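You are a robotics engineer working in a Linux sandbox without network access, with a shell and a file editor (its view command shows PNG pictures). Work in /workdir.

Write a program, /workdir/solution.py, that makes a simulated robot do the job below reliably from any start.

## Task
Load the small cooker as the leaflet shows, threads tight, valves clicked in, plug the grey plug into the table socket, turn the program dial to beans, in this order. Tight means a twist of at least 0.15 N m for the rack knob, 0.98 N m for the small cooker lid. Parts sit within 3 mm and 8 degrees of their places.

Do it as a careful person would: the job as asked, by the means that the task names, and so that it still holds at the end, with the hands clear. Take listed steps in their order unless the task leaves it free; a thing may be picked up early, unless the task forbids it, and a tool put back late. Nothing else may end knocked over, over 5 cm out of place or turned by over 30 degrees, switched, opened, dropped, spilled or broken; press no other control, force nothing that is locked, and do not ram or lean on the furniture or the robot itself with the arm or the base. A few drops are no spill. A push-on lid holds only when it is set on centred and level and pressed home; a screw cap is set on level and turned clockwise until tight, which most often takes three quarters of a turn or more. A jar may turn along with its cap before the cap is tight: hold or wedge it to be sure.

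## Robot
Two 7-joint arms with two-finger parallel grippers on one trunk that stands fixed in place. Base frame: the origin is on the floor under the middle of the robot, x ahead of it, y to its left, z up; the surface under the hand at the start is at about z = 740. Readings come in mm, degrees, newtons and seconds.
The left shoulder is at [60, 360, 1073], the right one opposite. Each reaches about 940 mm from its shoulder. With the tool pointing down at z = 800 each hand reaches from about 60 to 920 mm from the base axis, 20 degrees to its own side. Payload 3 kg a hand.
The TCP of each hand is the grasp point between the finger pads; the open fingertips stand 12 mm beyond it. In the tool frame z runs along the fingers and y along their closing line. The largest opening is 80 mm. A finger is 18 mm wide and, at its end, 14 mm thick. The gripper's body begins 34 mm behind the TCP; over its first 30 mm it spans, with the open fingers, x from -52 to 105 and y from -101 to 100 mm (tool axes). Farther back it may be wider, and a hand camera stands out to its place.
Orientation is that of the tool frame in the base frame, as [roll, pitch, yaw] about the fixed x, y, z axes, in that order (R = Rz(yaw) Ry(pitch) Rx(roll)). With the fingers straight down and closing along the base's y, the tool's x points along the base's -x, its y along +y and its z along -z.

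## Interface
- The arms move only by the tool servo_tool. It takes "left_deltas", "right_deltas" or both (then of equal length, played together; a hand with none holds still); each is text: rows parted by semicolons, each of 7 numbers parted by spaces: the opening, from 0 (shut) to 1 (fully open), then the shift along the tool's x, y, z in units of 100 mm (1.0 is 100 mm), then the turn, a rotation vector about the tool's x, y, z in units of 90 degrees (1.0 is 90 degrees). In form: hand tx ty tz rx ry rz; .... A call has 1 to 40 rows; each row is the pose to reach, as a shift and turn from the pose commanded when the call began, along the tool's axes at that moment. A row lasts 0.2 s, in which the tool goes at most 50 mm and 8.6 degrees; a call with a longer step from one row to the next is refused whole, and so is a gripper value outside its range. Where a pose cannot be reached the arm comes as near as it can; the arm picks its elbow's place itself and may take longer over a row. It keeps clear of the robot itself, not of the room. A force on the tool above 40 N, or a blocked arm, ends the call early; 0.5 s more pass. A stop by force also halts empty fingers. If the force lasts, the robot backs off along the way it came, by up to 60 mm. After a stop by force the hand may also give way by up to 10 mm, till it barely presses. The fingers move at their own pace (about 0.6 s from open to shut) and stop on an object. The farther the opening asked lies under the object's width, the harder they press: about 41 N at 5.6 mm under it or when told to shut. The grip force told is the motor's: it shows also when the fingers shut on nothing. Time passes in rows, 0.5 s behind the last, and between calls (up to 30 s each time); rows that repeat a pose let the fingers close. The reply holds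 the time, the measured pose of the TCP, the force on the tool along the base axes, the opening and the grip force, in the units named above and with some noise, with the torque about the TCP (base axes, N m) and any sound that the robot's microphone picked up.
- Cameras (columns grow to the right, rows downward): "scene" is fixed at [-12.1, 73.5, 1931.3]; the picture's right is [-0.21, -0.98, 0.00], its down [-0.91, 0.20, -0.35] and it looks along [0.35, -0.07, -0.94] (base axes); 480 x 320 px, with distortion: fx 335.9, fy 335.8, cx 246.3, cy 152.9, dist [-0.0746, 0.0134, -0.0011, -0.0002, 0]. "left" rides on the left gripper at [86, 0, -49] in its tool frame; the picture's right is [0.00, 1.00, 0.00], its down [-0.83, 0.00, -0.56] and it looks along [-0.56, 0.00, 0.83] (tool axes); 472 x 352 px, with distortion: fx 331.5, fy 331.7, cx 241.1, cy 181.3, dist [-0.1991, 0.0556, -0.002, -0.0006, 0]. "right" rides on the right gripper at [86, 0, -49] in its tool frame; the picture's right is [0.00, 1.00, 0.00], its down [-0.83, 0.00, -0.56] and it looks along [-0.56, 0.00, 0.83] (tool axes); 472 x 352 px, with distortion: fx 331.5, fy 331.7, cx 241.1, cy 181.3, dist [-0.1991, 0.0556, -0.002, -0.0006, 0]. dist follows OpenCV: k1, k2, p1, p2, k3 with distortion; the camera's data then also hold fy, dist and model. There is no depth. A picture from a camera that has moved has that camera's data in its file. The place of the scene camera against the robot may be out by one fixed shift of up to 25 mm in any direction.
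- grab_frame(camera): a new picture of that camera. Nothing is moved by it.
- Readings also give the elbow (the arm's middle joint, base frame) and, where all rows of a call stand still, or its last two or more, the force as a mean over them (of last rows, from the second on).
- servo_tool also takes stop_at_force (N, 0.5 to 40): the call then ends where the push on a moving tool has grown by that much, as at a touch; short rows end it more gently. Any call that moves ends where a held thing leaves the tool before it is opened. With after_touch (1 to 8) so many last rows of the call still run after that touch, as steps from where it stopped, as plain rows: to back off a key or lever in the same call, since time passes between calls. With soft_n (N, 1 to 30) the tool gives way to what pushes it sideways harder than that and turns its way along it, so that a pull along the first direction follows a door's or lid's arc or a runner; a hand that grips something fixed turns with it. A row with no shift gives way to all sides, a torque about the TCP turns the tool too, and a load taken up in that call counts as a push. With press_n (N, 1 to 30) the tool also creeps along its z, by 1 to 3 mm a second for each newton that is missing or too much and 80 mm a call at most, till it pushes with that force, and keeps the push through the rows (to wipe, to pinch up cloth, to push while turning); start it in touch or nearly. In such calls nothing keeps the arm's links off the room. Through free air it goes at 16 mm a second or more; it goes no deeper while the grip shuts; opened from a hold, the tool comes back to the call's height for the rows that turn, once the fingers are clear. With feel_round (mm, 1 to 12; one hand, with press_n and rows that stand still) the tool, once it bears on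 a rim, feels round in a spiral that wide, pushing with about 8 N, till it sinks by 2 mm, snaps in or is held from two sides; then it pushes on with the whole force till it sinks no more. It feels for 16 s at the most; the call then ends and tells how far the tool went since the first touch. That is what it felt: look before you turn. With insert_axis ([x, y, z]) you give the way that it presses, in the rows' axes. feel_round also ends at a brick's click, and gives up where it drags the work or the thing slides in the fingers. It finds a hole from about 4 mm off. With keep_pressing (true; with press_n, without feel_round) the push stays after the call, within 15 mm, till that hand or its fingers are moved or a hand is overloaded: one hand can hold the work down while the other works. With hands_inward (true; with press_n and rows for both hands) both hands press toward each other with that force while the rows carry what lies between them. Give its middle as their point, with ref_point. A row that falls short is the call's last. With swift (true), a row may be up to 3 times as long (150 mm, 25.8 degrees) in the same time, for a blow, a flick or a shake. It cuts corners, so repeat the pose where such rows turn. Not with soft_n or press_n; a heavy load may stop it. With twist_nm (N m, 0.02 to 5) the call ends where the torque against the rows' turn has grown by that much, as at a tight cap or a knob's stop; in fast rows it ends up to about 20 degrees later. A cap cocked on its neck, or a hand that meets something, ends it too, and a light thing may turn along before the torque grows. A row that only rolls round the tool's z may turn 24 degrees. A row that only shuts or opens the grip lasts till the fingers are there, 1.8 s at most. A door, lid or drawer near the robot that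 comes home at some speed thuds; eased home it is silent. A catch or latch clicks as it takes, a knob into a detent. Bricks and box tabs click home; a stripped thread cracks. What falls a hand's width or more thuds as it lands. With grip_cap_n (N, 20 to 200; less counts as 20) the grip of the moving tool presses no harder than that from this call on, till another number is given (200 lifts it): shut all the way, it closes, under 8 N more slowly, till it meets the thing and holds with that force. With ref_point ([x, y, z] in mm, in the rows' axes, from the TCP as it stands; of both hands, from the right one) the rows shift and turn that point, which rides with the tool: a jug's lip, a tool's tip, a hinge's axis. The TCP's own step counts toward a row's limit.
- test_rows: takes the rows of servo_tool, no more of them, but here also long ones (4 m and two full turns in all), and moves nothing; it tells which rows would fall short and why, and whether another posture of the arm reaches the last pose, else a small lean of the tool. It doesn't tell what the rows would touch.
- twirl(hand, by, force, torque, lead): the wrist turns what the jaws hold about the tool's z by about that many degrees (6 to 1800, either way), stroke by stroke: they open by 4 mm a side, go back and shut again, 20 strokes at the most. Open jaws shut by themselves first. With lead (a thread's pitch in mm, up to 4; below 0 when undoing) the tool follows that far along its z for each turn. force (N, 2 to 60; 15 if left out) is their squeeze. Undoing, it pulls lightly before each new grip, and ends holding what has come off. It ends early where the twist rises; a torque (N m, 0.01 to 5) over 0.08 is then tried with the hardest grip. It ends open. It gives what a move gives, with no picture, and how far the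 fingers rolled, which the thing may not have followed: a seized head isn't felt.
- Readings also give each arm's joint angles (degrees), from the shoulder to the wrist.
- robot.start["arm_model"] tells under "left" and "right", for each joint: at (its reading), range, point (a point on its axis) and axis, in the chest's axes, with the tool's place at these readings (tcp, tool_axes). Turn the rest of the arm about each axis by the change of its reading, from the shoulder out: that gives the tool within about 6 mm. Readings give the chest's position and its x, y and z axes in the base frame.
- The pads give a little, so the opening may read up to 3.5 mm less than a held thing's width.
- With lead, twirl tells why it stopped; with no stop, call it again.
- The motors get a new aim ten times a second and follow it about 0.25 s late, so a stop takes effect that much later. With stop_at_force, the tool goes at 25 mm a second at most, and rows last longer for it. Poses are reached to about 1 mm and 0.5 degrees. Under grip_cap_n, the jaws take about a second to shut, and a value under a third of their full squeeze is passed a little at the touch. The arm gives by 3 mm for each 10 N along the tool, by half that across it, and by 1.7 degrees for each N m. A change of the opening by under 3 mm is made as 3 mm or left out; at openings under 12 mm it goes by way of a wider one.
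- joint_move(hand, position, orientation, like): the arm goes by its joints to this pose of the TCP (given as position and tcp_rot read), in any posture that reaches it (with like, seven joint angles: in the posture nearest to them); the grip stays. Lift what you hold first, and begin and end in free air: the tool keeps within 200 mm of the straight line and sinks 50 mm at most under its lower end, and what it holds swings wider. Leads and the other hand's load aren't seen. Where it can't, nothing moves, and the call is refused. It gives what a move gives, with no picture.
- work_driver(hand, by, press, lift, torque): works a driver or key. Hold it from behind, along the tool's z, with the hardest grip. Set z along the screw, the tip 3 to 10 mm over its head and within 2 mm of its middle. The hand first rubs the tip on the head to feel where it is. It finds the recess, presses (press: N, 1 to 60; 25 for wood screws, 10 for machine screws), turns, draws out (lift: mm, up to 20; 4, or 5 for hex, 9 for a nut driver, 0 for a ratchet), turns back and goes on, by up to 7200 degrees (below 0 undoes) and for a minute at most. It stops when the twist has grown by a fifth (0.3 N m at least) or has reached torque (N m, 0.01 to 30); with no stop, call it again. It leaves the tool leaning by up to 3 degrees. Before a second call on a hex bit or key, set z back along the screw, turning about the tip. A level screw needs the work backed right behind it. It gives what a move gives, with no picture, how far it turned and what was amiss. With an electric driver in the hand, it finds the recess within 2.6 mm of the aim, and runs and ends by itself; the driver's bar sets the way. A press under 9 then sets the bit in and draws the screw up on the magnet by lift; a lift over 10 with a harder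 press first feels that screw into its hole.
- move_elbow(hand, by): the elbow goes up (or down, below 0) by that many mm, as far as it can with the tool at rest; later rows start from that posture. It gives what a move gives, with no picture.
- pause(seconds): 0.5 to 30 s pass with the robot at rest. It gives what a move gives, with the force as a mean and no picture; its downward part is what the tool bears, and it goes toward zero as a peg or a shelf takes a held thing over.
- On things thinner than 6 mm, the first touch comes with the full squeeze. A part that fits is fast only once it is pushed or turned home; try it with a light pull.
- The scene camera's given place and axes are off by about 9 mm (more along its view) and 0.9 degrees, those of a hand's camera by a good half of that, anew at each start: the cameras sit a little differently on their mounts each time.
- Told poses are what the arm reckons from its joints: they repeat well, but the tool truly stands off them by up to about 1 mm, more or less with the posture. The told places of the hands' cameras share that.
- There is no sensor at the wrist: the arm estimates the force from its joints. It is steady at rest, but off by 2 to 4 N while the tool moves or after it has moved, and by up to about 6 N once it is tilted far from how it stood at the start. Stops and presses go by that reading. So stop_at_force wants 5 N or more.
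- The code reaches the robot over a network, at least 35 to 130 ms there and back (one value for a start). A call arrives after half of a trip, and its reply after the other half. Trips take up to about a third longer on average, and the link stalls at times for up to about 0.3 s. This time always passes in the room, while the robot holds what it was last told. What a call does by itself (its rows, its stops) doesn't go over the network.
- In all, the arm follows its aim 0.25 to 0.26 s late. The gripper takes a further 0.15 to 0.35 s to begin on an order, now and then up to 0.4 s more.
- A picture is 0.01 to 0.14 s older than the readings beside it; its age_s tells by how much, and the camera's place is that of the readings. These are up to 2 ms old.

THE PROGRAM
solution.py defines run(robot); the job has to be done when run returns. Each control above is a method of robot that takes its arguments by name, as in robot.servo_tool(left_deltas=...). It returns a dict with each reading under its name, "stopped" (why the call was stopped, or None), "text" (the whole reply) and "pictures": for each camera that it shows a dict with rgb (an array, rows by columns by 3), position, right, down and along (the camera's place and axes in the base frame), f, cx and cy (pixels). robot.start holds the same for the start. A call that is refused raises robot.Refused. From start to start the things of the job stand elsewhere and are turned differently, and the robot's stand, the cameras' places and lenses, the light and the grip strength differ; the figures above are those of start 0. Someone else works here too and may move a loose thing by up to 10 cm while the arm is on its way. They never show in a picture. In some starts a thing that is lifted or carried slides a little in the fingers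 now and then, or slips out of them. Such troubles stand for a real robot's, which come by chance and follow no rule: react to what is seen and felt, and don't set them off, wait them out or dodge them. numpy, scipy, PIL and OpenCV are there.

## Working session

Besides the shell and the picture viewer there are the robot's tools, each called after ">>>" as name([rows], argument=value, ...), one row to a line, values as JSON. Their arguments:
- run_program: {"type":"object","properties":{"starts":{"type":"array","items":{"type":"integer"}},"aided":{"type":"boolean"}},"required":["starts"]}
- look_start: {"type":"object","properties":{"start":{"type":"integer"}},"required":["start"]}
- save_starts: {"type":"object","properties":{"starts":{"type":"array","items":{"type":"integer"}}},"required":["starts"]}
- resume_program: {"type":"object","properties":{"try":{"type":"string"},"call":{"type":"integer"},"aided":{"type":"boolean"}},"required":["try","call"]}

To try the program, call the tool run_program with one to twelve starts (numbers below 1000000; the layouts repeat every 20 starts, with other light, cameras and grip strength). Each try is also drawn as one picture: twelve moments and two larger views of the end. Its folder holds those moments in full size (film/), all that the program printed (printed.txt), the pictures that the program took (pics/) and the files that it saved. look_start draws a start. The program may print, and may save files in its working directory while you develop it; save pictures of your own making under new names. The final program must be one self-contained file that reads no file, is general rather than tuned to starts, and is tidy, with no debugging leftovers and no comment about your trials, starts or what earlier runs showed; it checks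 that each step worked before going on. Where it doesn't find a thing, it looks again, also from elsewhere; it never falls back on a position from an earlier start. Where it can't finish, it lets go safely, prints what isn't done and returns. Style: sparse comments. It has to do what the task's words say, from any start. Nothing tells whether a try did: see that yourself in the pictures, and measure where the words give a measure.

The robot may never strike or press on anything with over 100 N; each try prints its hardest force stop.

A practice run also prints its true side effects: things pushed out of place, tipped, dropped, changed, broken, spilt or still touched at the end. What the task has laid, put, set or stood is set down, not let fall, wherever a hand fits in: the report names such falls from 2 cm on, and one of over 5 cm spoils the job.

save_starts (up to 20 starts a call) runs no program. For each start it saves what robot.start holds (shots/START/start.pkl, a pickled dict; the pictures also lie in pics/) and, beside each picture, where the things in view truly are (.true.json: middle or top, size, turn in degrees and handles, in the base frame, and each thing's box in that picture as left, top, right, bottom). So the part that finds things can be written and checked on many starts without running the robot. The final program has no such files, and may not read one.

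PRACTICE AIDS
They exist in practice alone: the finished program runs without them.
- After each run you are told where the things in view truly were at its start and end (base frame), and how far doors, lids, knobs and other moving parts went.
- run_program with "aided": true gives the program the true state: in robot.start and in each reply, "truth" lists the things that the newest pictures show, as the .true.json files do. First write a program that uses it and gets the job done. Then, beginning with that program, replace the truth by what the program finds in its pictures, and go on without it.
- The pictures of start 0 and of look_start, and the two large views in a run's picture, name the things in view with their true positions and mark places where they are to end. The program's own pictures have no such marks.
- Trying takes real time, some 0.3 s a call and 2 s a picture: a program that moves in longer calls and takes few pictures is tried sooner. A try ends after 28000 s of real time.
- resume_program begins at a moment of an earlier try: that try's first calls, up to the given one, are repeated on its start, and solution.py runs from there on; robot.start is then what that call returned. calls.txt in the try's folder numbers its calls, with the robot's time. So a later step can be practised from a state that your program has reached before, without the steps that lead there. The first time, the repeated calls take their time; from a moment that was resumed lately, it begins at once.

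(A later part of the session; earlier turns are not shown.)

```bash
cd /workdir; ls; wc -l src/*.py; cat dev/build.sh; cat src/e_job.py
```

```text
__pycache__
dev
pics
runs
shots
solution.py
src
start0
tmp
truth_all.txt
   268 src/a_geometry.py
   341 src/b_arm.py
   141 src/c_models.py
   194 src/c_picture.py
   175 src/c_sight.py
   254 src/c_watch.py
   210 src/d_plan.py
   585 src/e_job.py
  2168 total
#!/bin/bash
cd /workdir; cat src/[a-z]_*.py "$@" > solution.py; python -m py_compile solution.py && wc -l solution.py


# Where the parts belong on the cooker or, for the valves, on the lid.
SEATS = {'pot': shift(z=60), 'rack': shift(z=63) @ turn(z=34), 'bean pan': shift(z=79), 'rice pan': shift(z=121),
         'knob': shift(z=163), 'lid': shift(z=186) @ turn(z=-90),
         'steam valve': STEAM_PIN @ shift(z=-11.8), 'float valve': FLOAT_SEAT @ shift(z=-10.5),
         'drip cup': CUP_HOLDER @ shift(z=-20), 'spoon': SPOON_HOLDER @ shift(z=-45)}
STACK = ('pot', 'rack', 'bean pan', 'rice pan', 'knob')
BEANS = 90


class Handler:
    """Picks parts up, carries them and sets them down."""

    def __init__(self, robot):
        self.link, self.world = Link(robot), World(robot=np.eye(4))
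        self.arms = [Arm(self.link, side, self.world) for side in ('left', 'right')]
        self.arms[0].partner, self.arms[1].partner = self.arms[::-1]
        self.sight = Sight(self.link, self.arms, self.world)
        self.done, self.shunned, self.last_seen = [], [], {}

    def loose(self):
        return [name for name in GRIPS if name not in self.done]

    def easiest(self, arm, name, poses, gap):
        return poses[np.argmin(tool_costs(self.world, arm, name, poses, gap, raised) + [arm.off(T) / 100 for T in poses])]

    def fetch(self, errand):
        """Picks the part up with a grip that serves for the errand; returns the plan."""
        name = errand.name
        for _ in range(12):
            if name not in self.world:
                self.sight.search(name, self.last_seen.get(name))
            task = self.righting(name) if self.toppled(name) else errand
            plan = make_plan(self.world, self.arms, task, self.shunned)
            if (plan is None or plan.cost > 32) and self.make_room(task, plan):
                continue
            if plan is None or task is not errand:
                self.move_aside(name, plan or self.plucking(name))
                self.world.pop(name, None)
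            elif self.take(name, plan):
                return plan
        raise Failed('the %s could not be picked up' % name)

    def toppled(self, name):
        return name in SIDES and lean_of(self.world[name]) > (135 if name == 'float valve' else 45)

    def rest(self, name):
        """The pose in which the part rests, brought to the origin."""
        return shift(*-foot_of(name, self.world[name])) @ self.world[name]

    def righting(self, name):
        """The errand that tips a toppled part a quarter turn nearer to standing."""
        rest = np.eye(4) if lies(self.world[name]) else SIDES[name][0]
        return Errand(name, free_spots(self.world, self.sight.outline, name, rest), TOPPLED_GRIPS[name])

    def plucking(self, name):
        """The plan that takes a part in whatever way it can be had and puts it on an open spot as it is."""
        plan = None
        if name in LOOSE_GRIPS:
            spots = free_spots(self.world, self.sight.outline, name, self.rest(name))
            grips = LOOSE_GRIPS[name] + makeshift_grips(self.world, self.arms, name)
            plan = make_plan(self.world, self.arms, Errand(name, spots, grips), self.shunned)
        if plan is None:
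            raise Failed('there is no way to take the %s' % name)
        return plan

    def approach(self, plan):
        plan.arm.partner.park()
        plan.arm.opening = plan.grip.opening
        if plan.arm.travel(plan.path[0], plan.path[1:]):
            return True
        self.shunned.append(plan)
        return False

    def take(self, name, plan):
        """Grips and lifts the part; tells whether that worked."""
        arm, grip = plan.arm, plan.grip
        expected = plan.take @ inverse(grip.tool)
        self.last_seen[name] = place = middle_of(name, expected)
        if not self.approach(plan):
            return False
        if not self.sight.follow_up([self.sight.look(arm)], name):
            self.sight.search(name, place)
            if apart(aligned(name, self.world[name], expected), expected) > 12 or not self.approach(plan):
                return False
        take = aligned(name, self.world[name], expected) @ grip.tool
        if apart(take, plan.take) > 30 or self.world.room_at([take], hand_points(grip.opening), [name], floor=15)[0] < 0:
            return False
        arm.line(backed(take, 32))
        near = backed(take, 5)
        arm.play(between(arm.pose, near, 5, 7) + between(near, take, 1, 7) + [take], stop_at_force=9)
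        if arm.off(take) < 5:
            arm.jaws(0, grip_cap_n=25 if name == 'drip cup' else 200)
        if abs(arm.gap - grip.width) > grip.play:
            arm.jaws(grip.opening)
            arm.line(backed(take, 70), 20)
            self.shunned.append(plan)
            self.sight.review(place, self.loose())
            return False
        missed = inverse(arm.pose) @ take
        arm.in_hand = shift(missed[0, 3], 0, missed[2, 3]) @ turn(y=rotvec_of(missed)[1]) @ inverse(grip.tool)
        arm.load, arm.width = name, arm.gap
        del self.world[name]
        arm.trail = [arm.pose] + way_out(self.world, arm)
        if arm.play(arm.trail[1:])['stopped']:
            raise Failed('the %s could not be lifted' % name)
        return True

    def let_go(self, arm, wider=14, upward=False):
        name, resting = arm.load, arm.load_pose
        arm.jaws(arm.gap + wider)
        arm.load, self.world[name] = None, resting
        self.last_seen[name] = middle_of(name, resting)
        ends = [way(arm.pose, hover_of(name)) for way in (backed, raised)]
        arm.line(ends[1 if upward else np.argmin(arm.strains(ends) + (0, 2))], 25)

    def set_down(self, arm, trail):
        """Follows the trail down till the load rests, and lets go of it."""
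        name, rows = arm.load, stations(trail + [raised(trail[-1], -2)], 4, 4)
        aloft = sum(T[2, 3] > trail[-1][2, 3] + 12 for T in rows)
        arm.bring(trail[0], trail[-1:])
        if not aloft or not arm.play(rows[:aloft], stop_at_force=20)['stopped']:
            arm.play(rows[aloft:], stop_at_force=7)
        arm.line(raised(arm.pose, 1.5))
        self.let_go(arm)
        self.world[name] = trail[-1] @ arm.in_hand
        self.sight.follow_up([self.sight.look(arm)], name)

    def move_aside(self, name, plan):
        if self.take(name, plan):
            self.set_down(plan.arm, [raised(plan.leave, 35), plan.leave])

    def make_room(self, errand, direct):
        """Moves the part to a spot from which it is easier to take; tells whether there was a way."""
        name, world = errand.name, self.world
        if name not in LOOSE_GRIPS:
            return False
        tries, rest, grips = 0, None, LOOSE_GRIPS[name]
        if self.toppled(name):
            rest, grips = self.rest(name), TOPPLED_GRIPS[name]
        for spot in free_spots(world, self.sight.outline, name, rest):
            later = make_plan(World(world, **{name: spot}), self.arms, errand)
            if later and later.cost < 28:
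                plan = make_plan(world, self.arms, Errand(name, spins(name, spot), grips), self.shunned)
                if plan and plan.cost < (direct.cost - 10 if direct else 60):
                    self.move_aside(name, plan)
                    return True
                tries += 1
                if tries == 3:
                    break
        return False

    def recover(self):
        """Empties the hands after a failure, putting a load back where it was taken from."""
        for arm in self.arms:
            if arm.load and arm.opening == 0:
                arm.width = 0
                arm.jaws(0)
            if arm.holding:
                name = arm.load
                self.set_down(arm, arm.trail[::-1])
                if name in SIDES:
                    self.world.pop(name, None)
            elif arm.load:
                self.last_seen[arm.load], arm.load = middle_of(arm.load, arm.load_pose), None
                arm.jaws(60)
                arm.line(raised(arm.pose, 60))


class Job(Handler):
    def seat(self, name):
        return self.world['lid' if 'valve' in name else 'cooker'] @ SEATS[name]

    def over(self, name, below):
        return put_at(self.seat(name), vec(*self.world[below][:2, 3], self.seat(name)[2, 3]))

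    def bring(self, name, goal, entry, way=DOWN, twist=0):
        """Fetches the part and holds it entry mm short of goal; returns the arm and the tool's pose at the goal."""
        plan = self.fetch(Errand(name, spins(name, goal), GRIPS[name], entry + 25, twist))
        arm = plan.arm
        home = plan.leave @ inverse(arm.in_hand @ plan.grip.tool)
        if not arm.travel(shift(*-way * (entry + 25)) @ home, [home, home @ turn(z=twist)]):
            self.shunned.append(plan)
            raise Failed('there is no way to carry the %s' % name)
        arm.go(shift(*-way * entry) @ home)
        return arm, home

    def insert(self, arm, home, slack, width, force=8, way=DOWN):
        """Moves the load till it bears within slack of home, feeling round where it lands on an edge."""
        entry = arm.pose
        for _ in range(3):
            arm.touch(way * (arm.short_of(home, way) + 8), force)
            if arm.short_of(home, way) >= slack:
                arm.feel(way, 10, width)
            if -5.5 < arm.short_of(home, way) < slack:
                return
            if norm(rotvec_of(inverse(entry) @ arm.pose)) > 6:
                break
        arm.line(shift(*way * arm.short_of(entry, way)) @ arm.pose, 10)
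        raise Failed('the %s does not go in' % arm.load)

    def confirm(self, arm, name, goal, tolerance=7):
        """Checks by eye that the part is at goal. One that cannot be made out counts as there if it is nowhere else."""
        self.world[name], target = goal, middle_of(name, goal)

        def there():
            return norm(middle_of(name, self.world[name]) - target) < tolerance

        pictures = []
        if name in STACK:
            seen = self.sight.gauge(arm, name)
        else:
            pictures.append(self.sight.look(arm))
            seen = self.sight.refit(pictures, name, goal, AFLOAT)
        if seen and there():
            return
        pictures += self.sight.inspect(target, 200 + MODELS[name].size, slants=(5, 25), arm=arm)
        if not self.sight.refit(pictures, name, goal, AFLOAT):
            try:
                self.sight.search(name, target)
            except Failed:
                self.world[name] = goal
        if not there():
            raise Failed('the %s is not in its place' % name)

    def check_cooker(self):
        """Looks at the cooker from both sides and follows it, with what is in it, if it has moved."""
        before, pictures = self.world['cooker'], []
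        for holder in (CUP_HOLDER, SPOON_HOLDER):
            target = place_of(before @ holder)
            outward = bearing(target - place_of(before))
            pictures += self.sight.inspect(target * .5 + place_of(before @ shift(z=240)) * .5, 300, 1,
                                           outward + 180 + vec(-25, 0, 25), (20, 30))
        riders = {name: inverse(before) @ self.world[name] for name in ['cooker', 'dial', *self.done]
                  if name in self.world and name != 'plug'}
        if not self.sight.refit(pictures, 'cooker', before):
            top = 'lid' if 'lid' in riders else 'cooker'
            rate, found = locate(pictures, top, self.world.without(*riders), self.sight.outline,
                                 place_of(before), SEATS['lid'][2, 3] * (top == 'lid'))
            if rate > .3:
                self.world.update({name: found @ inverse(riders[top]) @ T for name, T in riders.items()})
                self.sight.refit(pictures, 'cooker', self.world['cooker'])
        self.world.update({name: self.world['cooker'] @ T for name, T in riders.items()})
        return pictures

    def landed(self, name):
        """Finds a lost part on the table or else on the cooker; tells whether it fell into its place and may stay."""
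        seat = self.seat(name)
        try:
            self.sight.search(name, self.last_seen.get(name))
        except Failed:
            if not self.sight.search_cooker(name, seat, (234,) if 'lid' in self.done else (147, 175, 200)):
                raise
        if name not in (*STACK[:4], 'drip cup') or apart(aligned(name, self.world[name], seat), seat) > 16:
            return False
        self.confirm(self.nearest_arm(), name, put_at(seat, vec(*self.world[name][:2, 3], seat[2, 3])))
        return True

    def nearest_arm(self):
        return min(self.arms, key=lambda arm: norm(place_of(arm.pose) - place_of(self.seat('knob'))))

    def load_pot(self):
        """The fingers do not fit between pot and cooker, so it sinks the last bit alone."""
        arm, home = self.bring('pot', raised(self.seat('pot'), 17), 121)
        self.insert(arm, home, 8, 6, 10)
        arm.line(raised(arm.pose, 1.5))
        self.let_go(arm, 30)
        self.confirm(arm, 'pot', self.seat('pot'))
        self.centre_pot(arm)

    def centre_pot(self, arm):
        """Pushes the pot to the middle of the cooker by its rim, if it stands aside."""
        middle = aim = place_of(self.seat('pot'))
        for pushes in range(4):
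            off = (place_of(self.world['pot']) - middle) * vec(1, 1, 0)
            if norm(off) < 1.4:
                return
            aim = aim - off * .5 * (pushes > 0)
            arm.opening = 30
            ends = [shift(*(aim + unit(off) * 85 + UP * 146)) @ pointing(bearing(off) + side) for side in both(90)]
            end = self.easiest(arm, 'pot', ends, 30)
            start = shift(*unit(off) * 11) @ end
            if not arm.travel(raised(start, 35), [start]):
                return
            arm.play(stations([arm.pose, start], 10) + between(start, end, 2, 5) + [end] * 2)
            arm.line(end)
            arm.play([start, raised(start, 20), raised(start, 45)])
            self.move_stack(-off, ('pot',))
            if not self.sight.gauge(arm, 'pot'):
                return

    def move_stack(self, way, more=()):
        for name in STACK[1:] + more:
            if name in self.world and norm(place_of(self.world[name])[:2] - place_of(self.world['cooker'])[:2]) < 20:
                self.world[name] = shift(*way) @ self.world[name]

    def middle(self):
        return (place_of(self.world['pot']) + place_of(self.world['cooker'])) / 2 * vec(1, 1, 0)

    def load_rack(self):
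        goal = put_at(self.seat('rack'), self.middle() + UP * self.seat('rack')[2, 3])
        arm, home = self.bring('rack', goal, 150)
        self.insert(arm, home, 6, 3)
        self.let_go(arm, 30)
        self.confirm(arm, 'rack', goal, 6)

    def load_pan(self, name, below):
        """The hand reaches no deeper than the upper pan's place; the lower pan slides down the post from there."""
        arm, home = self.bring(name, raised(self.over('rice pan', below), 2), 84)
        self.insert(arm, home, 6, 5)
        self.let_go(arm, 25)
        self.confirm(arm, name, self.over(name, below))

    def screw_knob(self):
        goal = self.over('knob', 'rice pan')
        arm, home = self.bring('knob', goal, 18)
        self.insert(arm, home, 8, 3, 6)
        start = arm.pose[2, 3]
        for turns in range(1, 12):
            reply = self.link.call('twirl', hand=arm.side, by=360, force=20, torque=.25, lead=1)
            arm.opening, tight = arm.gap, 'twist' in (reply['stopped'] or '')
            if tight:
                break
            arm.line(upright_at(self.middle() + UP * max(start - turns, home[2, 3]), arm.pose), 2)
        if not tight or turns < 5:
            self.unscrew_knob(arm)
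            raise Failed('the knob does not screw down')
        self.let_go(arm)
        self.confirm(arm, 'knob', goal)

    def unscrew_knob(self, arm):
        for _ in range(4):
            self.link.call('twirl', hand=arm.side, by=-1800, force=20, lead=-1)
            if arm.gap < arm.width + 4:
                arm.opening = 0
                return
        self.let_go(arm)

    def centre_stack(self):
        """Loading may have shifted the pot in the cooker and the rack in the pot."""
        arm = self.nearest_arm()
        if not self.sight.gauge(arm, 'knob'):
            return
        self.centre_pot(arm)
        self.centre_rack(arm)
        pot, knob, cooker = (self.world[name][:2, 3] for name in ('pot', 'knob', 'cooker'))
        if max(norm(pot - cooker), norm(knob - cooker), norm(knob - pot)) > 2.8:
            raise Failed('the pot and the rack are not in the middle')

    def centre_rack(self, arm):
        """Lifts the rack a little by its knob and sets it in the middle, if it stands aside."""
        tools = [S @ GRIPS['knob'][0].tool for S in ROUND]
        grip = self.easiest(arm, 'knob', [self.seat('knob') @ tool for tool in tools], 45)
        aim = self.middle()
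        for moves in range(4):
            knob = place_of(self.world['knob']) * vec(1, 1, 0)
            off = knob - self.middle()
            grip, arm.opening = put_at(grip, knob + UP * grip[2, 3]), 45
            if norm(off) < 1.5 or not arm.travel(raised(grip, 40), [grip]):
                return
            aim = aim - off * .5 * (moves > 0)
            arm.go(raised(grip, 15))
            arm.line(grip, 4, stop_at_force=9)
            arm.jaws(0, grip_cap_n=30)
            moved = shift(*(aim - knob)) @ grip
            arm.play(stations([grip, raised(grip, 11), raised(grip, 11), raised(moved, 11), raised(moved, 11), moved], 2)
                     + [moved] * 2)
            arm.jaws(45, grip_cap_n=200)
            arm.line(raised(moved, 50), 15)
            self.move_stack(-off)
            if not self.sight.gauge(arm, 'knob'):
                return

    def lock_lid(self):
        arm, home = self.bring('lid', self.seat('lid') @ turn(z=36), 22, twist=66)
        arm.touch(DOWN * 30, 14)
        if not -5.5 < arm.short_of(home, DOWN) < 11:
            arm.touch(UP * 25, 17)
            raise Failed('the lid does not go on')
        axis, begun, twists = shift(*place_of(self.world['cooker'])), arm.pose, []

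        def swivel(angle, **options):
            """Turns the lid clockwise and yields to the side, so that the cooker is not dragged along."""
            relief, start = arm.reading('contact_force') * vec(.11, .11, 0), arm.pose
            rows = [shift(*relief * f) @ about(axis, turn(z=-angle * f), start)
                    for f in np.linspace(0, 1, int(abs(angle)) // 3 + 2)[1:]]
            arm.play(rows + rows[-1:] * 3, **options)
            return -heading_change(begun, arm.pose)

        for stroke in (9, 12, 12, 7, 5, 5, 4, 3, 3, 3, 3):
            turned = swivel(stroke, press_n=26)
            twists.append(arm.reading('moment')[2])
            if np.mean(twists[-2:]) > 1.33:
                break
        if turned < 38 or np.mean(sorted(twists)[-2:]) < 1.15:
            for _ in range(4):
                swivel(-turned / 4)
            for _ in range(6):
                swivel(-4)
                if not arm.touch(UP * 25, 17):
                    break
                arm.line(raised(arm.pose, begun[2, 3] - arm.pose[2, 3]), 5)
            raise Failed('the lid does not lock')
        self.let_go(arm, 30)
        self.confirm(arm, 'lid', self.seat('lid'))
        self.sight.refit(self.check_cooker(), 'lid', self.world['lid'], SETTLED)

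    def try_sideways(self, arm):
        """A valve that has slid up in the fingers only seems to be in its hole; one that is in resists a push."""
        start = raised(arm.pose, 1)
        arm.line(start)
        held = arm.line(start @ shift(y=5), .8, stop_at_force=5)['stopped']
        arm.line(start if held else raised(start, 15))
        if not held:
            raise Failed('the %s does not go in' % arm.load)

    def fit_valve(self, name, entry):
        goal, clicks = self.seat(name), self.link.clicks
        arm, home = self.bring(name, raised(goal, 4), entry)
        self.insert(arm, home, 3, 4, 6)
        if name == 'steam valve':
            arm.press(DOWN, 22, 5)
        elif self.link.clicks == clicks:
            self.try_sideways(arm)
        self.let_go(arm, 13, upward=True)
        self.confirm(arm, name, goal, 10)
        tops = [put_at(goal, place_of(self.world[name])) @ S @ shift(0, 7, 36) @ pointing() for S in ROUND]
        top = self.easiest(arm, name, tops, 0)
        for force in (22, 30):
            if self.link.clicks > clicks:
                return
            arm.opening = 0
            arm.bring(raised(top, 30), [top])
            arm.go(raised(top, 10))
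            arm.touch(DOWN * 16, 6)
            arm.press(DOWN, force, 5)
            arm.line(raised(arm.pose, 70), 25)
            self.confirm(arm, name, goal)
        if self.link.clicks == clicks:
            raise Failed('the %s does not click in' % name)

    def stow_cup(self):
        goal = self.seat('drip cup')
        arm, home = self.bring('drip cup', goal, 28)
        self.insert(arm, home, 8, 4, 6)
        self.let_go(arm)
        self.confirm(arm, 'drip cup', goal, 5)

    def stow_spoon(self):
        """Dragged over the holder the spoon would turn in the fingers, so the slot is sought by single touches."""
        goal = self.seat('spoon')
        arm, home = self.bring('spoon', goal, 53)
        for aside in (0, 2.2, -2.2, 4.4, -4.4, 6.6, -6.6):
            arm.go(raised(shift(*goal[:3, 0] * aside) @ home, 53))
            if not arm.touch(DOWN * 18, 6):
                arm.touch(DOWN * 43, 8)
            if -5.5 < arm.short_of(home, DOWN) < 10:
                self.let_go(arm)
                return self.stand_spoon(arm, goal)
            arm.line(raised(arm.pose, 53 - arm.short_of(home, DOWN)), 10)
        raise Failed('the spoon does not go in')

    def stand_spoon(self, arm, goal):
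        """The slot is so wide that the spoon may lean in it; a pinch across its flat faces stands it up."""
        pinch = self.easiest(arm, 'spoon', [backed(goal @ shift(z=162) @ pointing(yaw, pitch), 4)
                                            for yaw in both(90) for pitch in (-60, -45, -30, 30, 45, 60)], 50)
        for tries in range(4):
            if not self.sight.sight_spoon(arm, goal):
                return self.confirm(arm, 'spoon', goal, 5)
            lean, arm.opening = rotvec_of(inverse(goal) @ self.world['spoon'])[1], 50
            pinch = shift(*goal[:3, 0] * -np.sign(lean) * .7) @ pinch
            if abs(lean) < 1.8 or tries == 3 or not arm.travel(raised(pinch, 45), [pinch]):
                return
            arm.line(pinch, 5, stop_at_force=9)
            arm.jaws(0, grip_cap_n=20)
            arm.jaws(50)
            arm.line(raised(pinch, 60), 15)

    def plug_in(self):
        if 'socket' not in self.world:
            self.sight.search('socket')
        socket = self.world['socket']
        pictures = self.sight.inspect(place_of(socket @ shift(z=45)), 220, 2, bearing(socket[:3, 0]) + vec(-30, 0, 30), (48, 58))
        if not self.sight.follow_up(pictures, 'socket'):
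            raise Failed('the socket was not found')
        goal, way = self.world['socket'] @ shift(-3, 0, 34.8), self.world['socket'][:3, 0]
        clicks = self.link.clicks
        arm, home = self.bring('plug', goal, 26, way)
        self.insert(arm, home, 15, 3, 7, way)
        for force in (28, 30, 30):
            if self.link.clicks == clicks:
                arm.press(way, force)
        if self.link.clicks == clicks:
            arm.line(shift(*-way * 30) @ arm.pose, 10)
            raise Failed('the plug does not go home')
        self.let_go(arm, 18)
        self.confirm(arm, 'plug', goal)

    def set_dial(self):
        pivot = self.world['cooker'] @ DIAL

        def tool(roll, back=0):
            return pivot @ turn(x=roll) @ shift(-20 - back) @ pointing(180, -75)

        onward = [tool(-48), tool(0), tool(45)]
        for arm in sorted(self.arms, key=lambda arm: arm.chain.best_postures(np.array([onward]), self.world)[1][0]):
            arm.partner.park()
            arm.opening = 55
            if arm.travel(tool(0, 50), onward):
                break
        else:
            raise Failed('the dial is out of reach')
        for _ in range(6):
            angle = self.sight.dial_angle(self.sight.look(arm))
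            if angle > BEANS - 3.5:
                return
            roll = (angle + 55) % 90 - 55
            arm.opening = 55 if round((angle - roll) / 90) % 2 else 36
            arm.go(tool(roll, 26))
            arm.line(tool(roll), 5, stop_at_force=8)
            arm.jaws(0, grip_cap_n=20)
            roll = min(45, roll + BEANS + 4 - angle)
            arm.line(tool(roll), 5, 5)
            arm.jaws(arm.gap + 20)
            arm.line(tool(roll, 26), 10)
            arm.go(tool(0, 50))
        raise Failed('the dial does not reach beans')

    def steps(self):
        return {
            'pot': self.load_pot,
            'rack': self.load_rack,
            'bean pan': lambda: self.load_pan('bean pan', 'rack'),
            'rice pan': lambda: self.load_pan('rice pan', 'bean pan'),
            'knob': self.screw_knob,
            'centring': self.centre_stack,
            'lid': self.lock_lid,
            'steam valve': lambda: self.fit_valve('steam valve', 14),
            'float valve': lambda: self.fit_valve('float valve', 12),
            'drip cup': self.stow_cup,
            'spoon': self.stow_spoon,
            'plug': self.plug_in,
            'dial': self.set_dial,
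        }

    def attempt(self, name, step):
        for tries in range(1, 6):
            try:
                if tries > 1 and self.sight.outline is not None:
                    self.recover()
                    self.check_cooker()
                    if name in SEATS and name not in self.world and self.landed(name):
                        return
                return step()
            except Failed:
                if tries == 5:
                    raise

    def withdraw(self, arm):
        """Sets down whatever the hand still holds and takes the hand away."""
        if arm.holding:
            arm.touch(DOWN * (arm.pose[2, 3] - TABLE))
            self.let_go(arm)
        arm.travel(raised(arm.pose, max(0, 1100 - arm.pose[2, 3])))

    def run(self):
        steps = self.steps()
        try:
            self.attempt('survey', self.sight.survey)
            for name, step in steps.items():
                self.attempt(name, step)
                self.done.append(name)
                self.shunned.clear()
        except Failed as failure:
            print('Stopped, as %s. Not done: %s.' % (failure, ', '.join(name for name in steps if name not in self.done)))
        for tidy_up in [self.recover] + [lambda arm=arm: self.withdraw(arm) for arm in self.arms]:
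            try:
                tidy_up()
            except Failed as failure:
                print('While clearing the hands:', failure)


def run(robot):
    Job(robot).run()
```

```bash
cd /workdir; cat src/c_sight.py src/c_watch.py
```

```text
class Habit:
    """How to look for a thing on the table: the agreement that makes it sure, a ring on which its colour shows,
    the step of the search, the poses in which it may rest and the headings to try once its place is known."""

    def __init__(self, sure, colour, radius, height, pitch, rests=(np.eye(4),), spins=()):
        self.sure, self.colour, self.ring = sure, COLOURS.index(colour), ring(radius, height, 12 if radius else 1)
        self.pitch, self.rests, self.spins = pitch, rests, spins


def ring(radius, height, count):
    a = np.linspace(0, 2 * np.pi, count, endpoint=False)
    return np.c_[radius * np.cos(a), radius * np.sin(a), height + 0 * a]


def on_side(height, middle, lean=90):
    return shift(z=height) @ turn(y=-lean) @ shift(z=-middle)


def headed(headings, *rests):
    return [turn(z=heading) @ rest for rest in rests or [np.eye(4)] for heading in headings]


# How the small parts lie when they have toppled; the float valve only leans so far that it falls flat.
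SIDES = {'knob': [on_side(15.3, 11)], 'steam valve': [on_side(13.5, 12)], 'float valve': [on_side(11.5, 12, 120)],
         'drip cup': [on_side(11.7, 21) @ turn(z=-90), on_side(19.8, 21)]}
HEADSTAND = shift(z=23.6) @ turn(x=180)

HABITS = {
    'cooker': Habit(.35, 'dark', 106, 185, 9, spins=range(0, 360, 5)),
    'leaflet': Habit(.33, 'plain', 20, 200, 10, headed((-8, 0, 8), shift(70))),
    'pot': Habit(.45, 'plain', 95, 140, 8),
    'lid': Habit(.42, 'dark', 95, 40, 8, spins=range(0, 360, 5)),
    'bean pan': Habit(.42, 'blue', 80, 38, 7),
    'rice pan': Habit(.42, 'yellow', 80, 38, 7),
    'rack': Habit(.42, 'plain', 66, 15, 6, spins=range(0, 120, 6)),
    'socket': Habit(.35, 'white', 0, 47, 6, headed((-20, 0, 20))),
    'spoon': Habit(.5, 'white', 12, 7, 7, headed(range(0, 360, 9), on_side(6.7, 32))),
    'block': Habit(.5, 'wood', 10, 15, 4, headed(range(0, 90, 18))),
    'plug': Habit(.37, 'plain', 6, 16, 4, headed(range(0, 360, 20), shift(14))),
    'knob': Habit(.45, 'red', 6, 14, 4),
    'drip cup': Habit(.5, 'plain', 5, 22, 4, headed(range(0, 180, 18))),
    'steam valve': Habit(.34, 'grey', 6, 14, 4),
    'float valve': Habit(.3, 'red', 0, 7, 3, headed(range(0, 360, 24), on_side(6.5, 17))),
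}
# How else a part may rest once it has fallen.
FALLEN = {**{name: headed(range(0, 180, 18), *sides) for name, sides in SIDES.items()}, 'float valve': [np.eye(4), HEADSTAND]}
GLIMPSE = .12  # the least share of a thing's edges that a picture has to show
# How far a fit may shift and turn a thing.
SETTLED, FLAT, AFLOAT, TUMBLED = (1, 1, 0, 0, 0, 2), (8, 8, 0, 0, 0, 10), (8, 8, 8, 0, 0, 10), (10, 10, 10, 20, 20, 20)


def table_grid(pitch, near=None):
    low, high = (vec(100, -900), vec(1200, 900)) if near is None else (near[:2] - 135, near[:2] + 135)
    x, y = np.meshgrid(*(np.arange(a, b, pitch) for a, b in zip(low, high)))
    return np.dstack([x, y, np.full(x.shape, TABLE)])


def table_outline(pictures):
    """The straight edges round the green top, as rows of an outward normal and an offset."""
    grid, green = table_grid(8), 0
    for picture in pictures:
        pixels, inside = picture.project(grid)
        green = np.maximum(green, picture.read(picture.paints[..., -1], pixels) * inside)
    green = cv2.morphologyEx((green > .6).astype(np.uint8), cv2.MORPH_OPEN, np.ones((5, 5)))
    count, labels = cv2.connectedComponents(green)
    if count < 2:
        raise Failed('the table was not found')
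    return ConvexHull(grid[labels == np.bincount(labels[green > 0]).argmax()][:, :2]).equations


def distinct(rated, count, spacing):
    """The best rated poses that lie apart from each other."""
    chosen = []
    for rate, T in sorted(rated, key=lambda pair: -pair[0]):
        if len(chosen) < count and all(norm(place_of(T) - place_of(other)) > spacing for _, other in chosen):
            chosen.append((rate, T))
    return chosen


def scan(picture, name, places, rests, world):
    """Rated poses at which the thing may rest on the table, by one picture."""
    habit = HABITS[name]
    pixels, inside = picture.project(places[:, None] + habit.ring)
    paint = picture.read(cv2.dilate(picture.paints[..., habit.colour].astype(np.float32), np.ones((3, 3))), pixels)
    places = places[(inside.mean(1) > .5) & ((paint * inside).sum(1) > .65 * inside.sum(1))]
    pixels, inside = picture.project(places[:, None] + ring(MODELS[name].size + 15, 0, 12))
    places = places[((picture.read(picture.paints[..., -1], pixels) * inside).sum(1) > 1.5) | (places[:, 2] > TABLE)]
    middles = places + habit.ring.mean(0)
    behind = middles + (middles - picture.eye) * habit.ring[0, 2] / (picture.eye[2] - middles[:, 2:])
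    places = places[~world.hides(behind, picture.eye)]
    tiles, rated = np.floor(places[:, :2] / 110) @ vec(1, 100), []
    for tile, rest in itertools.product(set(tiles), rests):
        poses = np.tile(rest, ((tiles == tile).sum(), 1, 1))
        poses[:, :3, 3] += places[tiles == tile]
        typical = poses.mean(0)
        edges, spots = picture.facing(name, typical)
        rates = picture.rate(name, edges[::len(edges) // 70 + 1], spots[::len(spots) // 20 + 1], poses,
                             habit.pitch * picture.scale(place_of(typical)) / 2.2)
        rated += [(rates[i], poses[i]) for i in np.argsort(-rates)[:3] if rates[i] > .05]
    return rated


def agreement(pictures, name, T, world, blur=0.0):
    """How well the pictures agree with the thing standing at T, blurred by so many mm."""
    total = weights = 0
    for picture in pictures:
        edges, spots, share = picture.features(name, T, world)
        if share > GLIMPSE:
            scale = picture.scale(place_of(T))
            total += share ** 2 * scale * picture.rate(name, edges, spots, T[None], blur * scale)[0]
            weights += share ** 2 * scale
    return total / (weights or 1)


def fitted(pictures, name, T, world, reaches, freedom=FLAT, frame=None):
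    unknown = Unknown(name, T, freedom, frame)
    adjust([(picture, unknown) for picture in pictures if picture.features(name, T, world)[2] > GLIMPSE], world, reaches)
    return unknown.pose


def respun(pictures, name, T, world):
    """T turned to the heading that the pictures agree with best."""
    return max([T] + [T @ turn(z=a) for a in HABITS[name].spins if a],
               key=lambda other: agreement(pictures, name, other, world, 4))


def inland(outline, places):
    return -(places[..., :2] @ outline[:, :2].T + outline[:, 2]).max(-1)


def locate(pictures, name, world, outline, near=None, height=0.0, fallen=()):
    """The rate and pose of the best match for the thing on the table, or so high over it."""
    world, habit = world.without(name), HABITS[name]
    places = table_grid(habit.pitch, near)
    places = places[inland(outline, places) > (8 if fallen else -10)] + UP * height
    rated = [pair for picture in pictures
             for pair in distinct(scan(picture, name, places, [*habit.rests, *fallen], world), 6 if fallen else 3, 10)
             if not fallen or picture.features(name, pair[1], world)[2] > .55]
    rated = [(agreement(pictures, name, T, world, habit.pitch), T) for _, T in distinct(rated, 12, 6)]
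    best = 0, None
    for _, T in distinct(rated, 2 if habit.spins else 4, 10):
        T = fitted(pictures, name, T, world, (8, 4))
        if habit.spins:
            T = respun(pictures, name, T, world)
        T = fitted(pictures, name, T, world, (4, 2))
        rate = agreement(pictures, name, T, world)
        if rate > best[0] and world.room_at([T], part_points(name), floor=1000)[0] > (-40 if name == 'leaflet' else -5):
            best = rate, T
    return best


def snapped(picture, name, T, world, span, freedom=FLAT):
    """The pose within span of T at which the thing fits the picture best."""
    edges, spots, _ = picture.features(name, T, world)
    steps = [np.linspace(-span, span, 9) if free else [0] for free in freedom[:3]]
    poses = np.array([shift(*step) @ T for step in itertools.product(*steps)])
    blur = span / 8 * picture.scale(place_of(T))
    best = poses[picture.rate(name, edges, spots[::len(spots) // 30 + 1], poses, blur).argmax()]
    return fitted([picture], name, best, world, (2 + 2 * blur, 3, 2), freedom)


def calibrate(pictures, cooker):
    """Finds the cameras' errors from several views of the cooker; returns its pose."""
    empty, cameras = World(), list({picture.camera for picture in pictures})
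    for span in (30, 14, 8):
        seeming = {picture: snapped(picture, 'cooker', cooker, empty, span, AFLOAT) for picture in pictures
                   if picture.features('cooker', cooker, empty)[2] > .4}
        unknown = Unknown('cooker', put_at(cooker, vec(*cooker[:2, 3], TABLE)), (20, 20, 0, 0, 0, 10))
        sightings = [(picture, unknown) for picture in seeming]
        adjust(sightings, empty, (2,), cameras, seeming)
        adjust(sightings, empty, (4, 2), cameras)
        cooker = respun(pictures, 'cooker', unknown.pose, empty)
    return cooker


MOUNT = shift(86, 0, -49) @ turn(y=-34) @ turn(z=90)


def viewing(eye, yaw, slant):
    """The tool's pose that has the camera at eye, looking slant degrees ahead of straight down."""
    T = pointing(yaw, slant - 34)
    return shift(*(eye - place_of(T @ MOUNT))) @ T


def watching(target, distance, yaw, slant):
    return viewing(target - distance * pointing(yaw, slant)[:3, 2], yaw, slant)


def wide_views(s):
    return [viewing(vec(440, 130 * s, 1270), -40 * s, 5), viewing(vec(400, 130 * s, 1250), 10 * s, 30),
            viewing(vec(400, 460 * s, 1250), -10 * s, 33), viewing(vec(440, 460 * s, 1270), 0, 0)]


def middle_of(name, T):
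    return carry(T, MODELS[name].middle)


def foot_of(name, T):
    """The place under the part's middle, as high as its lowest point."""
    return vec(*middle_of(name, T)[:2], carry(T, part_points(name))[:, 2].min())


def tipped(name, T, rotvec):
    """T turned about the part's middle and set back on what it rested on."""
    other = turn(*rotvec) @ T
    return shift(*foot_of(name, T) - foot_of(name, other)) @ other


def look_alikes(name, T):
    """The poses in which the part has the same outline as in T."""
    if name == 'drip cup':
        poses = [tipped(name, T, a * T[:3, 1]) for a in (0, 90, 180, 270)]
        return [T @ turn(z=180 * (T[2, 0] < -.7)) for T in poses]
    return [T, tipped(name, T, 180 * T[:3, int(abs(T[2, 1]) > .7)])]


def propped(pictures, name, T, world):
    """The best rate and pose for a part near T that may lean on something."""
    tilts = [vec(x, y, 0) for x, y in itertools.product((0, -20, 20), repeat=2)]
    if name in SIDES:
        poses = [tipped(name, other, tilt) for other in look_alikes(name, T) for tilt in tilts]
    else:
        poses = [about(shift(*middle_of(name, T)), turn(*tilt * k), T) for tilt in tilts for k in (1, 2)]
    poses = [fitted(pictures, name, T, world, (14, 10, 7, 4, 2), TUMBLED, shift(*middle_of(name, T))) for T in poses]
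    return max(((agreement(pictures, name, T, world), T) for T in poses), key=lambda pair: pair[0])


def mouth_of(name, T):
    """The frame on the part's open end, with z pointing out of it."""
    return T @ (shift(z=43) if name == 'drip cup' else turn(x=180))


def unevenness(picture, name, mouth):
    """How far the light over that end departs from an even slope, as it does in an opening."""
    grid = np.vstack([ring(radius, 1, 16) for radius in np.linspace(0, 1, 9)])
    points = carry(mouth, grid * vec(*MODELS[name].points[:, :2].max(0) - 4, 0))
    light = np.log(picture.read(picture.image, picture.project(points)[0]).sum(1) + 1)
    return np.ptp(np.percentile(light - grid @ np.linalg.lstsq(grid, light, rcond=None)[0], (2, 98)))


class Sight:
    """Finds the things with the hands' cameras and keeps the world up to date."""

    def __init__(self, link, arms, world):
        self.link, self.arms, self.world = link, arms, world
        self.cameras = {arm: Camera() for arm in arms}
        self.outline = None

    def look(self, arm):
        shot = self.link.call('grab_frame', camera=arm.side)['pictures'][arm.side]
        return Picture(shot, self.cameras[arm], arm.pose, arm.gap)

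    def tour(self, arm, poses):
        """Pictures from those of the poses that the hand gets to."""
        arm.partner.park()
        arm.opening = 80
        return [self.look(arm) for T in poses if arm.travel(T)]

    def arm_for(self, place):
        return self.arms[int(place[1] < 0)]

    def inspect(self, target, distance, count=2, yaws=range(0, 360, 30), slants=(10, 35), arm=None):
        """Pictures of a place from different sides."""
        arm = arm or self.arm_for(target)
        poses = np.array([watching(target, distance, yaw, slant) for yaw in yaws for slant in slants])
        eyes = (poses @ MOUNT)[:, :3, 3]
        costs = arm.chain.best_postures(poses[:, None], self.world)[1] + [arm.off(T) / 60 for T in poses]
        costs += 1000 * (self.world.room_at(poses, hand_points(80)) < 20)
        costs += [40 * self.world.hides((target + unit(eye - target) * 40)[None], eye)[0] for eye in eyes]
        chosen = distinct([(-cost, T @ MOUNT) for cost, T in zip(costs, poses) if cost < 1000], count, distance / 2)
        return self.tour(arm, [T @ inverse(MOUNT) for _, T in chosen])

    def survey(self):
        """Looks over the table with both hands, works out the cameras' errors on the cooker and finds the things."""
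        left, right = self.arms
        pictures = self.tour(left, wide_views(1)) + self.tour(right, wide_views(-1)[::-1])
        cooker = locate(pictures, 'cooker', self.world, table_outline(pictures))[1]
        if cooker is None:
            raise Failed('the cooker was not found')
        self.world['cooker'], place = cooker, place_of(cooker)
        for arm in (right, left):
            pictures += self.tour(arm, [watching(place + vec(-90, 0, 100), 390, 25 * arm.sign, 33),
                                        watching(place + vec(-40, 0, 130), 380, -75 * arm.sign, 30),
                                        watching(place + vec(0, 0, 150), 370, 180, 0)])
        self.place_cooker(calibrate(pictures, self.world.pop('cooker')))
        if agreement(pictures, 'cooker', self.world['cooker'], self.world) < HABITS['cooker'].sure:
            del self.world['cooker'], self.world['dial']
            raise Failed('the cooker was not found')
        self.outline = table_outline(pictures)
        if not self.find(pictures, 'leaflet', place_of(self.world['cooker'] @ shift(220))):
            raise Failed('the stand behind the cooker was not found')
        found = ['cooker'] + [name for name in list(HABITS)[2:] if self.find(pictures, name)]
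        unknowns = [Unknown(name, self.world[name], SETTLED) for name in found]
        adjust([(picture, u) for picture in pictures for u in unknowns], self.world, (3, 2), list(self.cameras.values()))
        self.world.update({u.name: u.pose for u in unknowns})
        self.place_cooker(self.world['cooker'])

    def place_cooker(self, T):
        self.world.update(cooker=T, dial=T @ DIAL)

    def find(self, pictures, name, near=None):
        rate, T = locate(pictures, name, self.world, self.outline, near)
        if rate > HABITS[name].sure:
            self.world[name] = T
        return rate > HABITS[name].sure

    def refit(self, pictures, name, T, freedom=FLAT):
        """Corrects the pose of a thing that should be at T or close by; tells whether it is there."""
        sure = HABITS[name].sure
        settled = fitted(pictures, name, T, self.world, (5, 3, 2), np.minimum(freedom, (1.5, 1.5, 1.5, 0, 0, 3)))
        rated = [(agreement(pictures, name, settled, self.world) + .08, settled)]
        for picture in pictures:
            if picture.features(name, T, self.world)[2] > GLIMPSE:
                other = fitted(pictures, name, snapped(picture, name, T, self.world, 10, freedom), self.world, (3, 2), freedom)
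                rated.append((agreement(pictures, name, other, self.world), other))
        rate, T = max(rated, key=lambda pair: pair[0])
        if rate > sure:
            self.world[name] = T
        return rate > sure

    def follow_up(self, pictures, name):
        """Finds a thing where it was last seen or, if it has been moved, nearby; forgets it otherwise."""
        T = self.world[name]
        if not self.refit(pictures, name, T) and not self.find(pictures, name, middle_of(name, T)):
            del self.world[name]
        return name in self.world

    def review(self, place, names):
        """Looks at a place anew and follows up those of the things that should be near it."""
        pictures = self.inspect(vec(*place[:2], TABLE + 20), 400)
        for name in names:
            if name in self.world and norm(place_of(self.world[name]) - place) < 200:
                self.follow_up(pictures, name)
        for name in names:
            if name not in self.world:
                self.find(pictures, name, place)

    def search(self, name, near=None):
        """Looks for a thing round the place near, then all over the table and last behind the cooker."""
        cooker = place_of(self.world['cooker'])
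        rounds = [lambda: self.inspect(vec(*near[:2], TABLE + 20), 400)] if near is not None else []
        for arm in sorted(self.arms, key=lambda arm: near is not None and arm is not self.arm_for(near)):
            rounds.append(lambda arm=arm: self.tour(arm, wide_views(arm.sign)))
        for x, y in [(-160, 0), (-150, 250), (-150, -250), (110, 150), (110, -150)]:
            rounds.append(lambda x=x, y=y: self.inspect(cooker + vec(x, y, 20), 380))
        for take_pictures in rounds:
            rate, guess = locate(take_pictures(), name, self.world, self.outline, None, 0, FALLEN.get(name, ()))
            if rate > .7 * HABITS[name].sure and self.study(name, guess):
                return
        raise Failed('the %s was not found' % name)

    def search_cooker(self, name, seat, heights):
        """Looks for a part that fell onto the cooker, into its seat or to one of the heights; tells whether it is there."""
        top, world = place_of(self.world['cooker'] @ shift(z=RIM)), self.world
        pictures = self.inspect((top + middle_of(name, seat)) / 2, 330, 3, slants=(5, 25))
        guesses = [locate(pictures, name, world, self.outline, top, height, FALLEN.get(name, ()))[1] for height in heights]
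        guesses += [raised(seat, 20), raised(seat, 45)]
        rate, T = max((propped(pictures, name, T, world) for T in guesses if T is not None), key=lambda pair: pair[0])
        seated = self.refit(pictures, name, respun(pictures, name, seat, world), AFLOAT)
        if rate > (agreement(pictures, name, world[name], world) if seated else HABITS[name].sure) + .1:
            world[name] = T
            self.find_mouth(name)
        return name in world

    def study(self, name, guess):
        """Makes out from close by whether the thing is where it seems to be, and how it rests."""
        self.world[name], place = guess, middle_of(name, guess)
        pictures = self.inspect(place, 190 + MODELS[name].size, 2 + (name in SIDES), slants=(20, 40))
        del self.world[name]
        rate, T = locate(pictures, name, self.world, self.outline, place, 0, FALLEN.get(name, ()))
        if name in SIDES and rate < .75:
            leaning = propped(pictures, name, guess if T is None else T, self.world)
            if leaning[0] > max(rate, HABITS[name].sure) + .15:
                rate, T = leaning
        if rate > HABITS[name].sure:
            self.world[name] = T
            self.find_mouth(name)
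        return name in self.world

    def find_mouth(self, name):
        """Tells the poses with the same outline apart by looking for the part's open end."""
        if name not in ('knob', 'steam valve', 'drip cup'):
            return
        place, unseen, closed = middle_of(name, self.world[name]), [], []
        for T in sorted(look_alikes(name, self.world[name]), key=lambda T: mouth_of(name, T)[:3, 2] @ vec(1, 0, -2)):
            outward = mouth_of(name, T)[:3, 2]
            views = (bearing(-outward) + vec(0, 30, -30), (42, 52)) if lies(T) else (range(0, 360, 30), (15, 25))
            pictures = self.inspect(place, 180, 1, *views) if outward[2] > -.5 else []
            if not pictures:
                unseen.append(T)
            elif unevenness(pictures[0], name, mouth_of(name, fitted(pictures, name, T, self.world, (3, 2)))) > .15:
                self.world[name] = T
                return
            else:
                closed.append(T)
        self.world[name] = (unseen + closed)[0]

    def sight_spoon(self, arm, goal):
        """Makes out from the side how the spoon leans in its slot; tells whether it is there."""
        yaws, slot = bearing(goal[:3, 0]) + vec(-105, -90, -75, 75, 90, 105), goal @ shift(z=22)
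        pictures = self.inspect(middle_of('spoon', goal), 280, 1, yaws, (25, 35), arm)
        poses = [fitted(pictures, 'spoon', about(slot, turn(y=a), goal), self.world, (6, 3, 2), (1.5, 1.5, 1.5, 2, 2, 2), slot)
                 for a in (0, -4, 4)]
        rates = [agreement(pictures, 'spoon', T, self.world) for T in poses]
        self.world['spoon'] = poses[np.argmax(rates)]
        return max(rates) > .4

    def gauge(self, arm, name):
        """Measures from straight above how the part and the pot stand in the cooker; tells whether the part was seen."""
        cooker = self.world['cooker']
        pictures = self.inspect(place_of(cooker) + UP * RIM, 290, 1, slants=(0,), arm=arm)
        bias = place_of(fitted(pictures, 'cooker', cooker, self.world, (4, 2), SETTLED)) - place_of(cooker)
        seen = [part for part in {'pot', name} if self.refit(pictures, part, self.world[part])]
        self.world.update({part: shift(*-bias) @ self.world[part] for part in seen})
        return name in seen

    def dial_angle(self, picture):
        """The dial's angle from the upright, clockwise as one faces it."""
        pivot, world = self.world['cooker'] @ DIAL, self.world.without('dial')
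        poses = [snapped(picture, 'dial', pivot @ turn(x=a), world, 4, (2, 2, 2, 0, 0, 0)) for a in range(-126, 100, 9)]
        poses = [fitted([picture], 'dial', T, world, (5, 3, 2), (2, 2, 2, 6, 0, 0), put_at(pivot, place_of(T)))
                 for T in sorted(poses, key=lambda T: -agreement([picture], 'dial', T, world, .7))[:4]]
        rates = np.array([agreement([picture], 'dial', T, world) for T in poses])
        if rates.max() < .4:
            raise Failed('the dial could not be read')
        self.world['dial'] = poses[np.argmax(rates >= .85 * rates.max())]
        return rotvec_of(inverse(pivot) @ self.world['dial'])[0]
```

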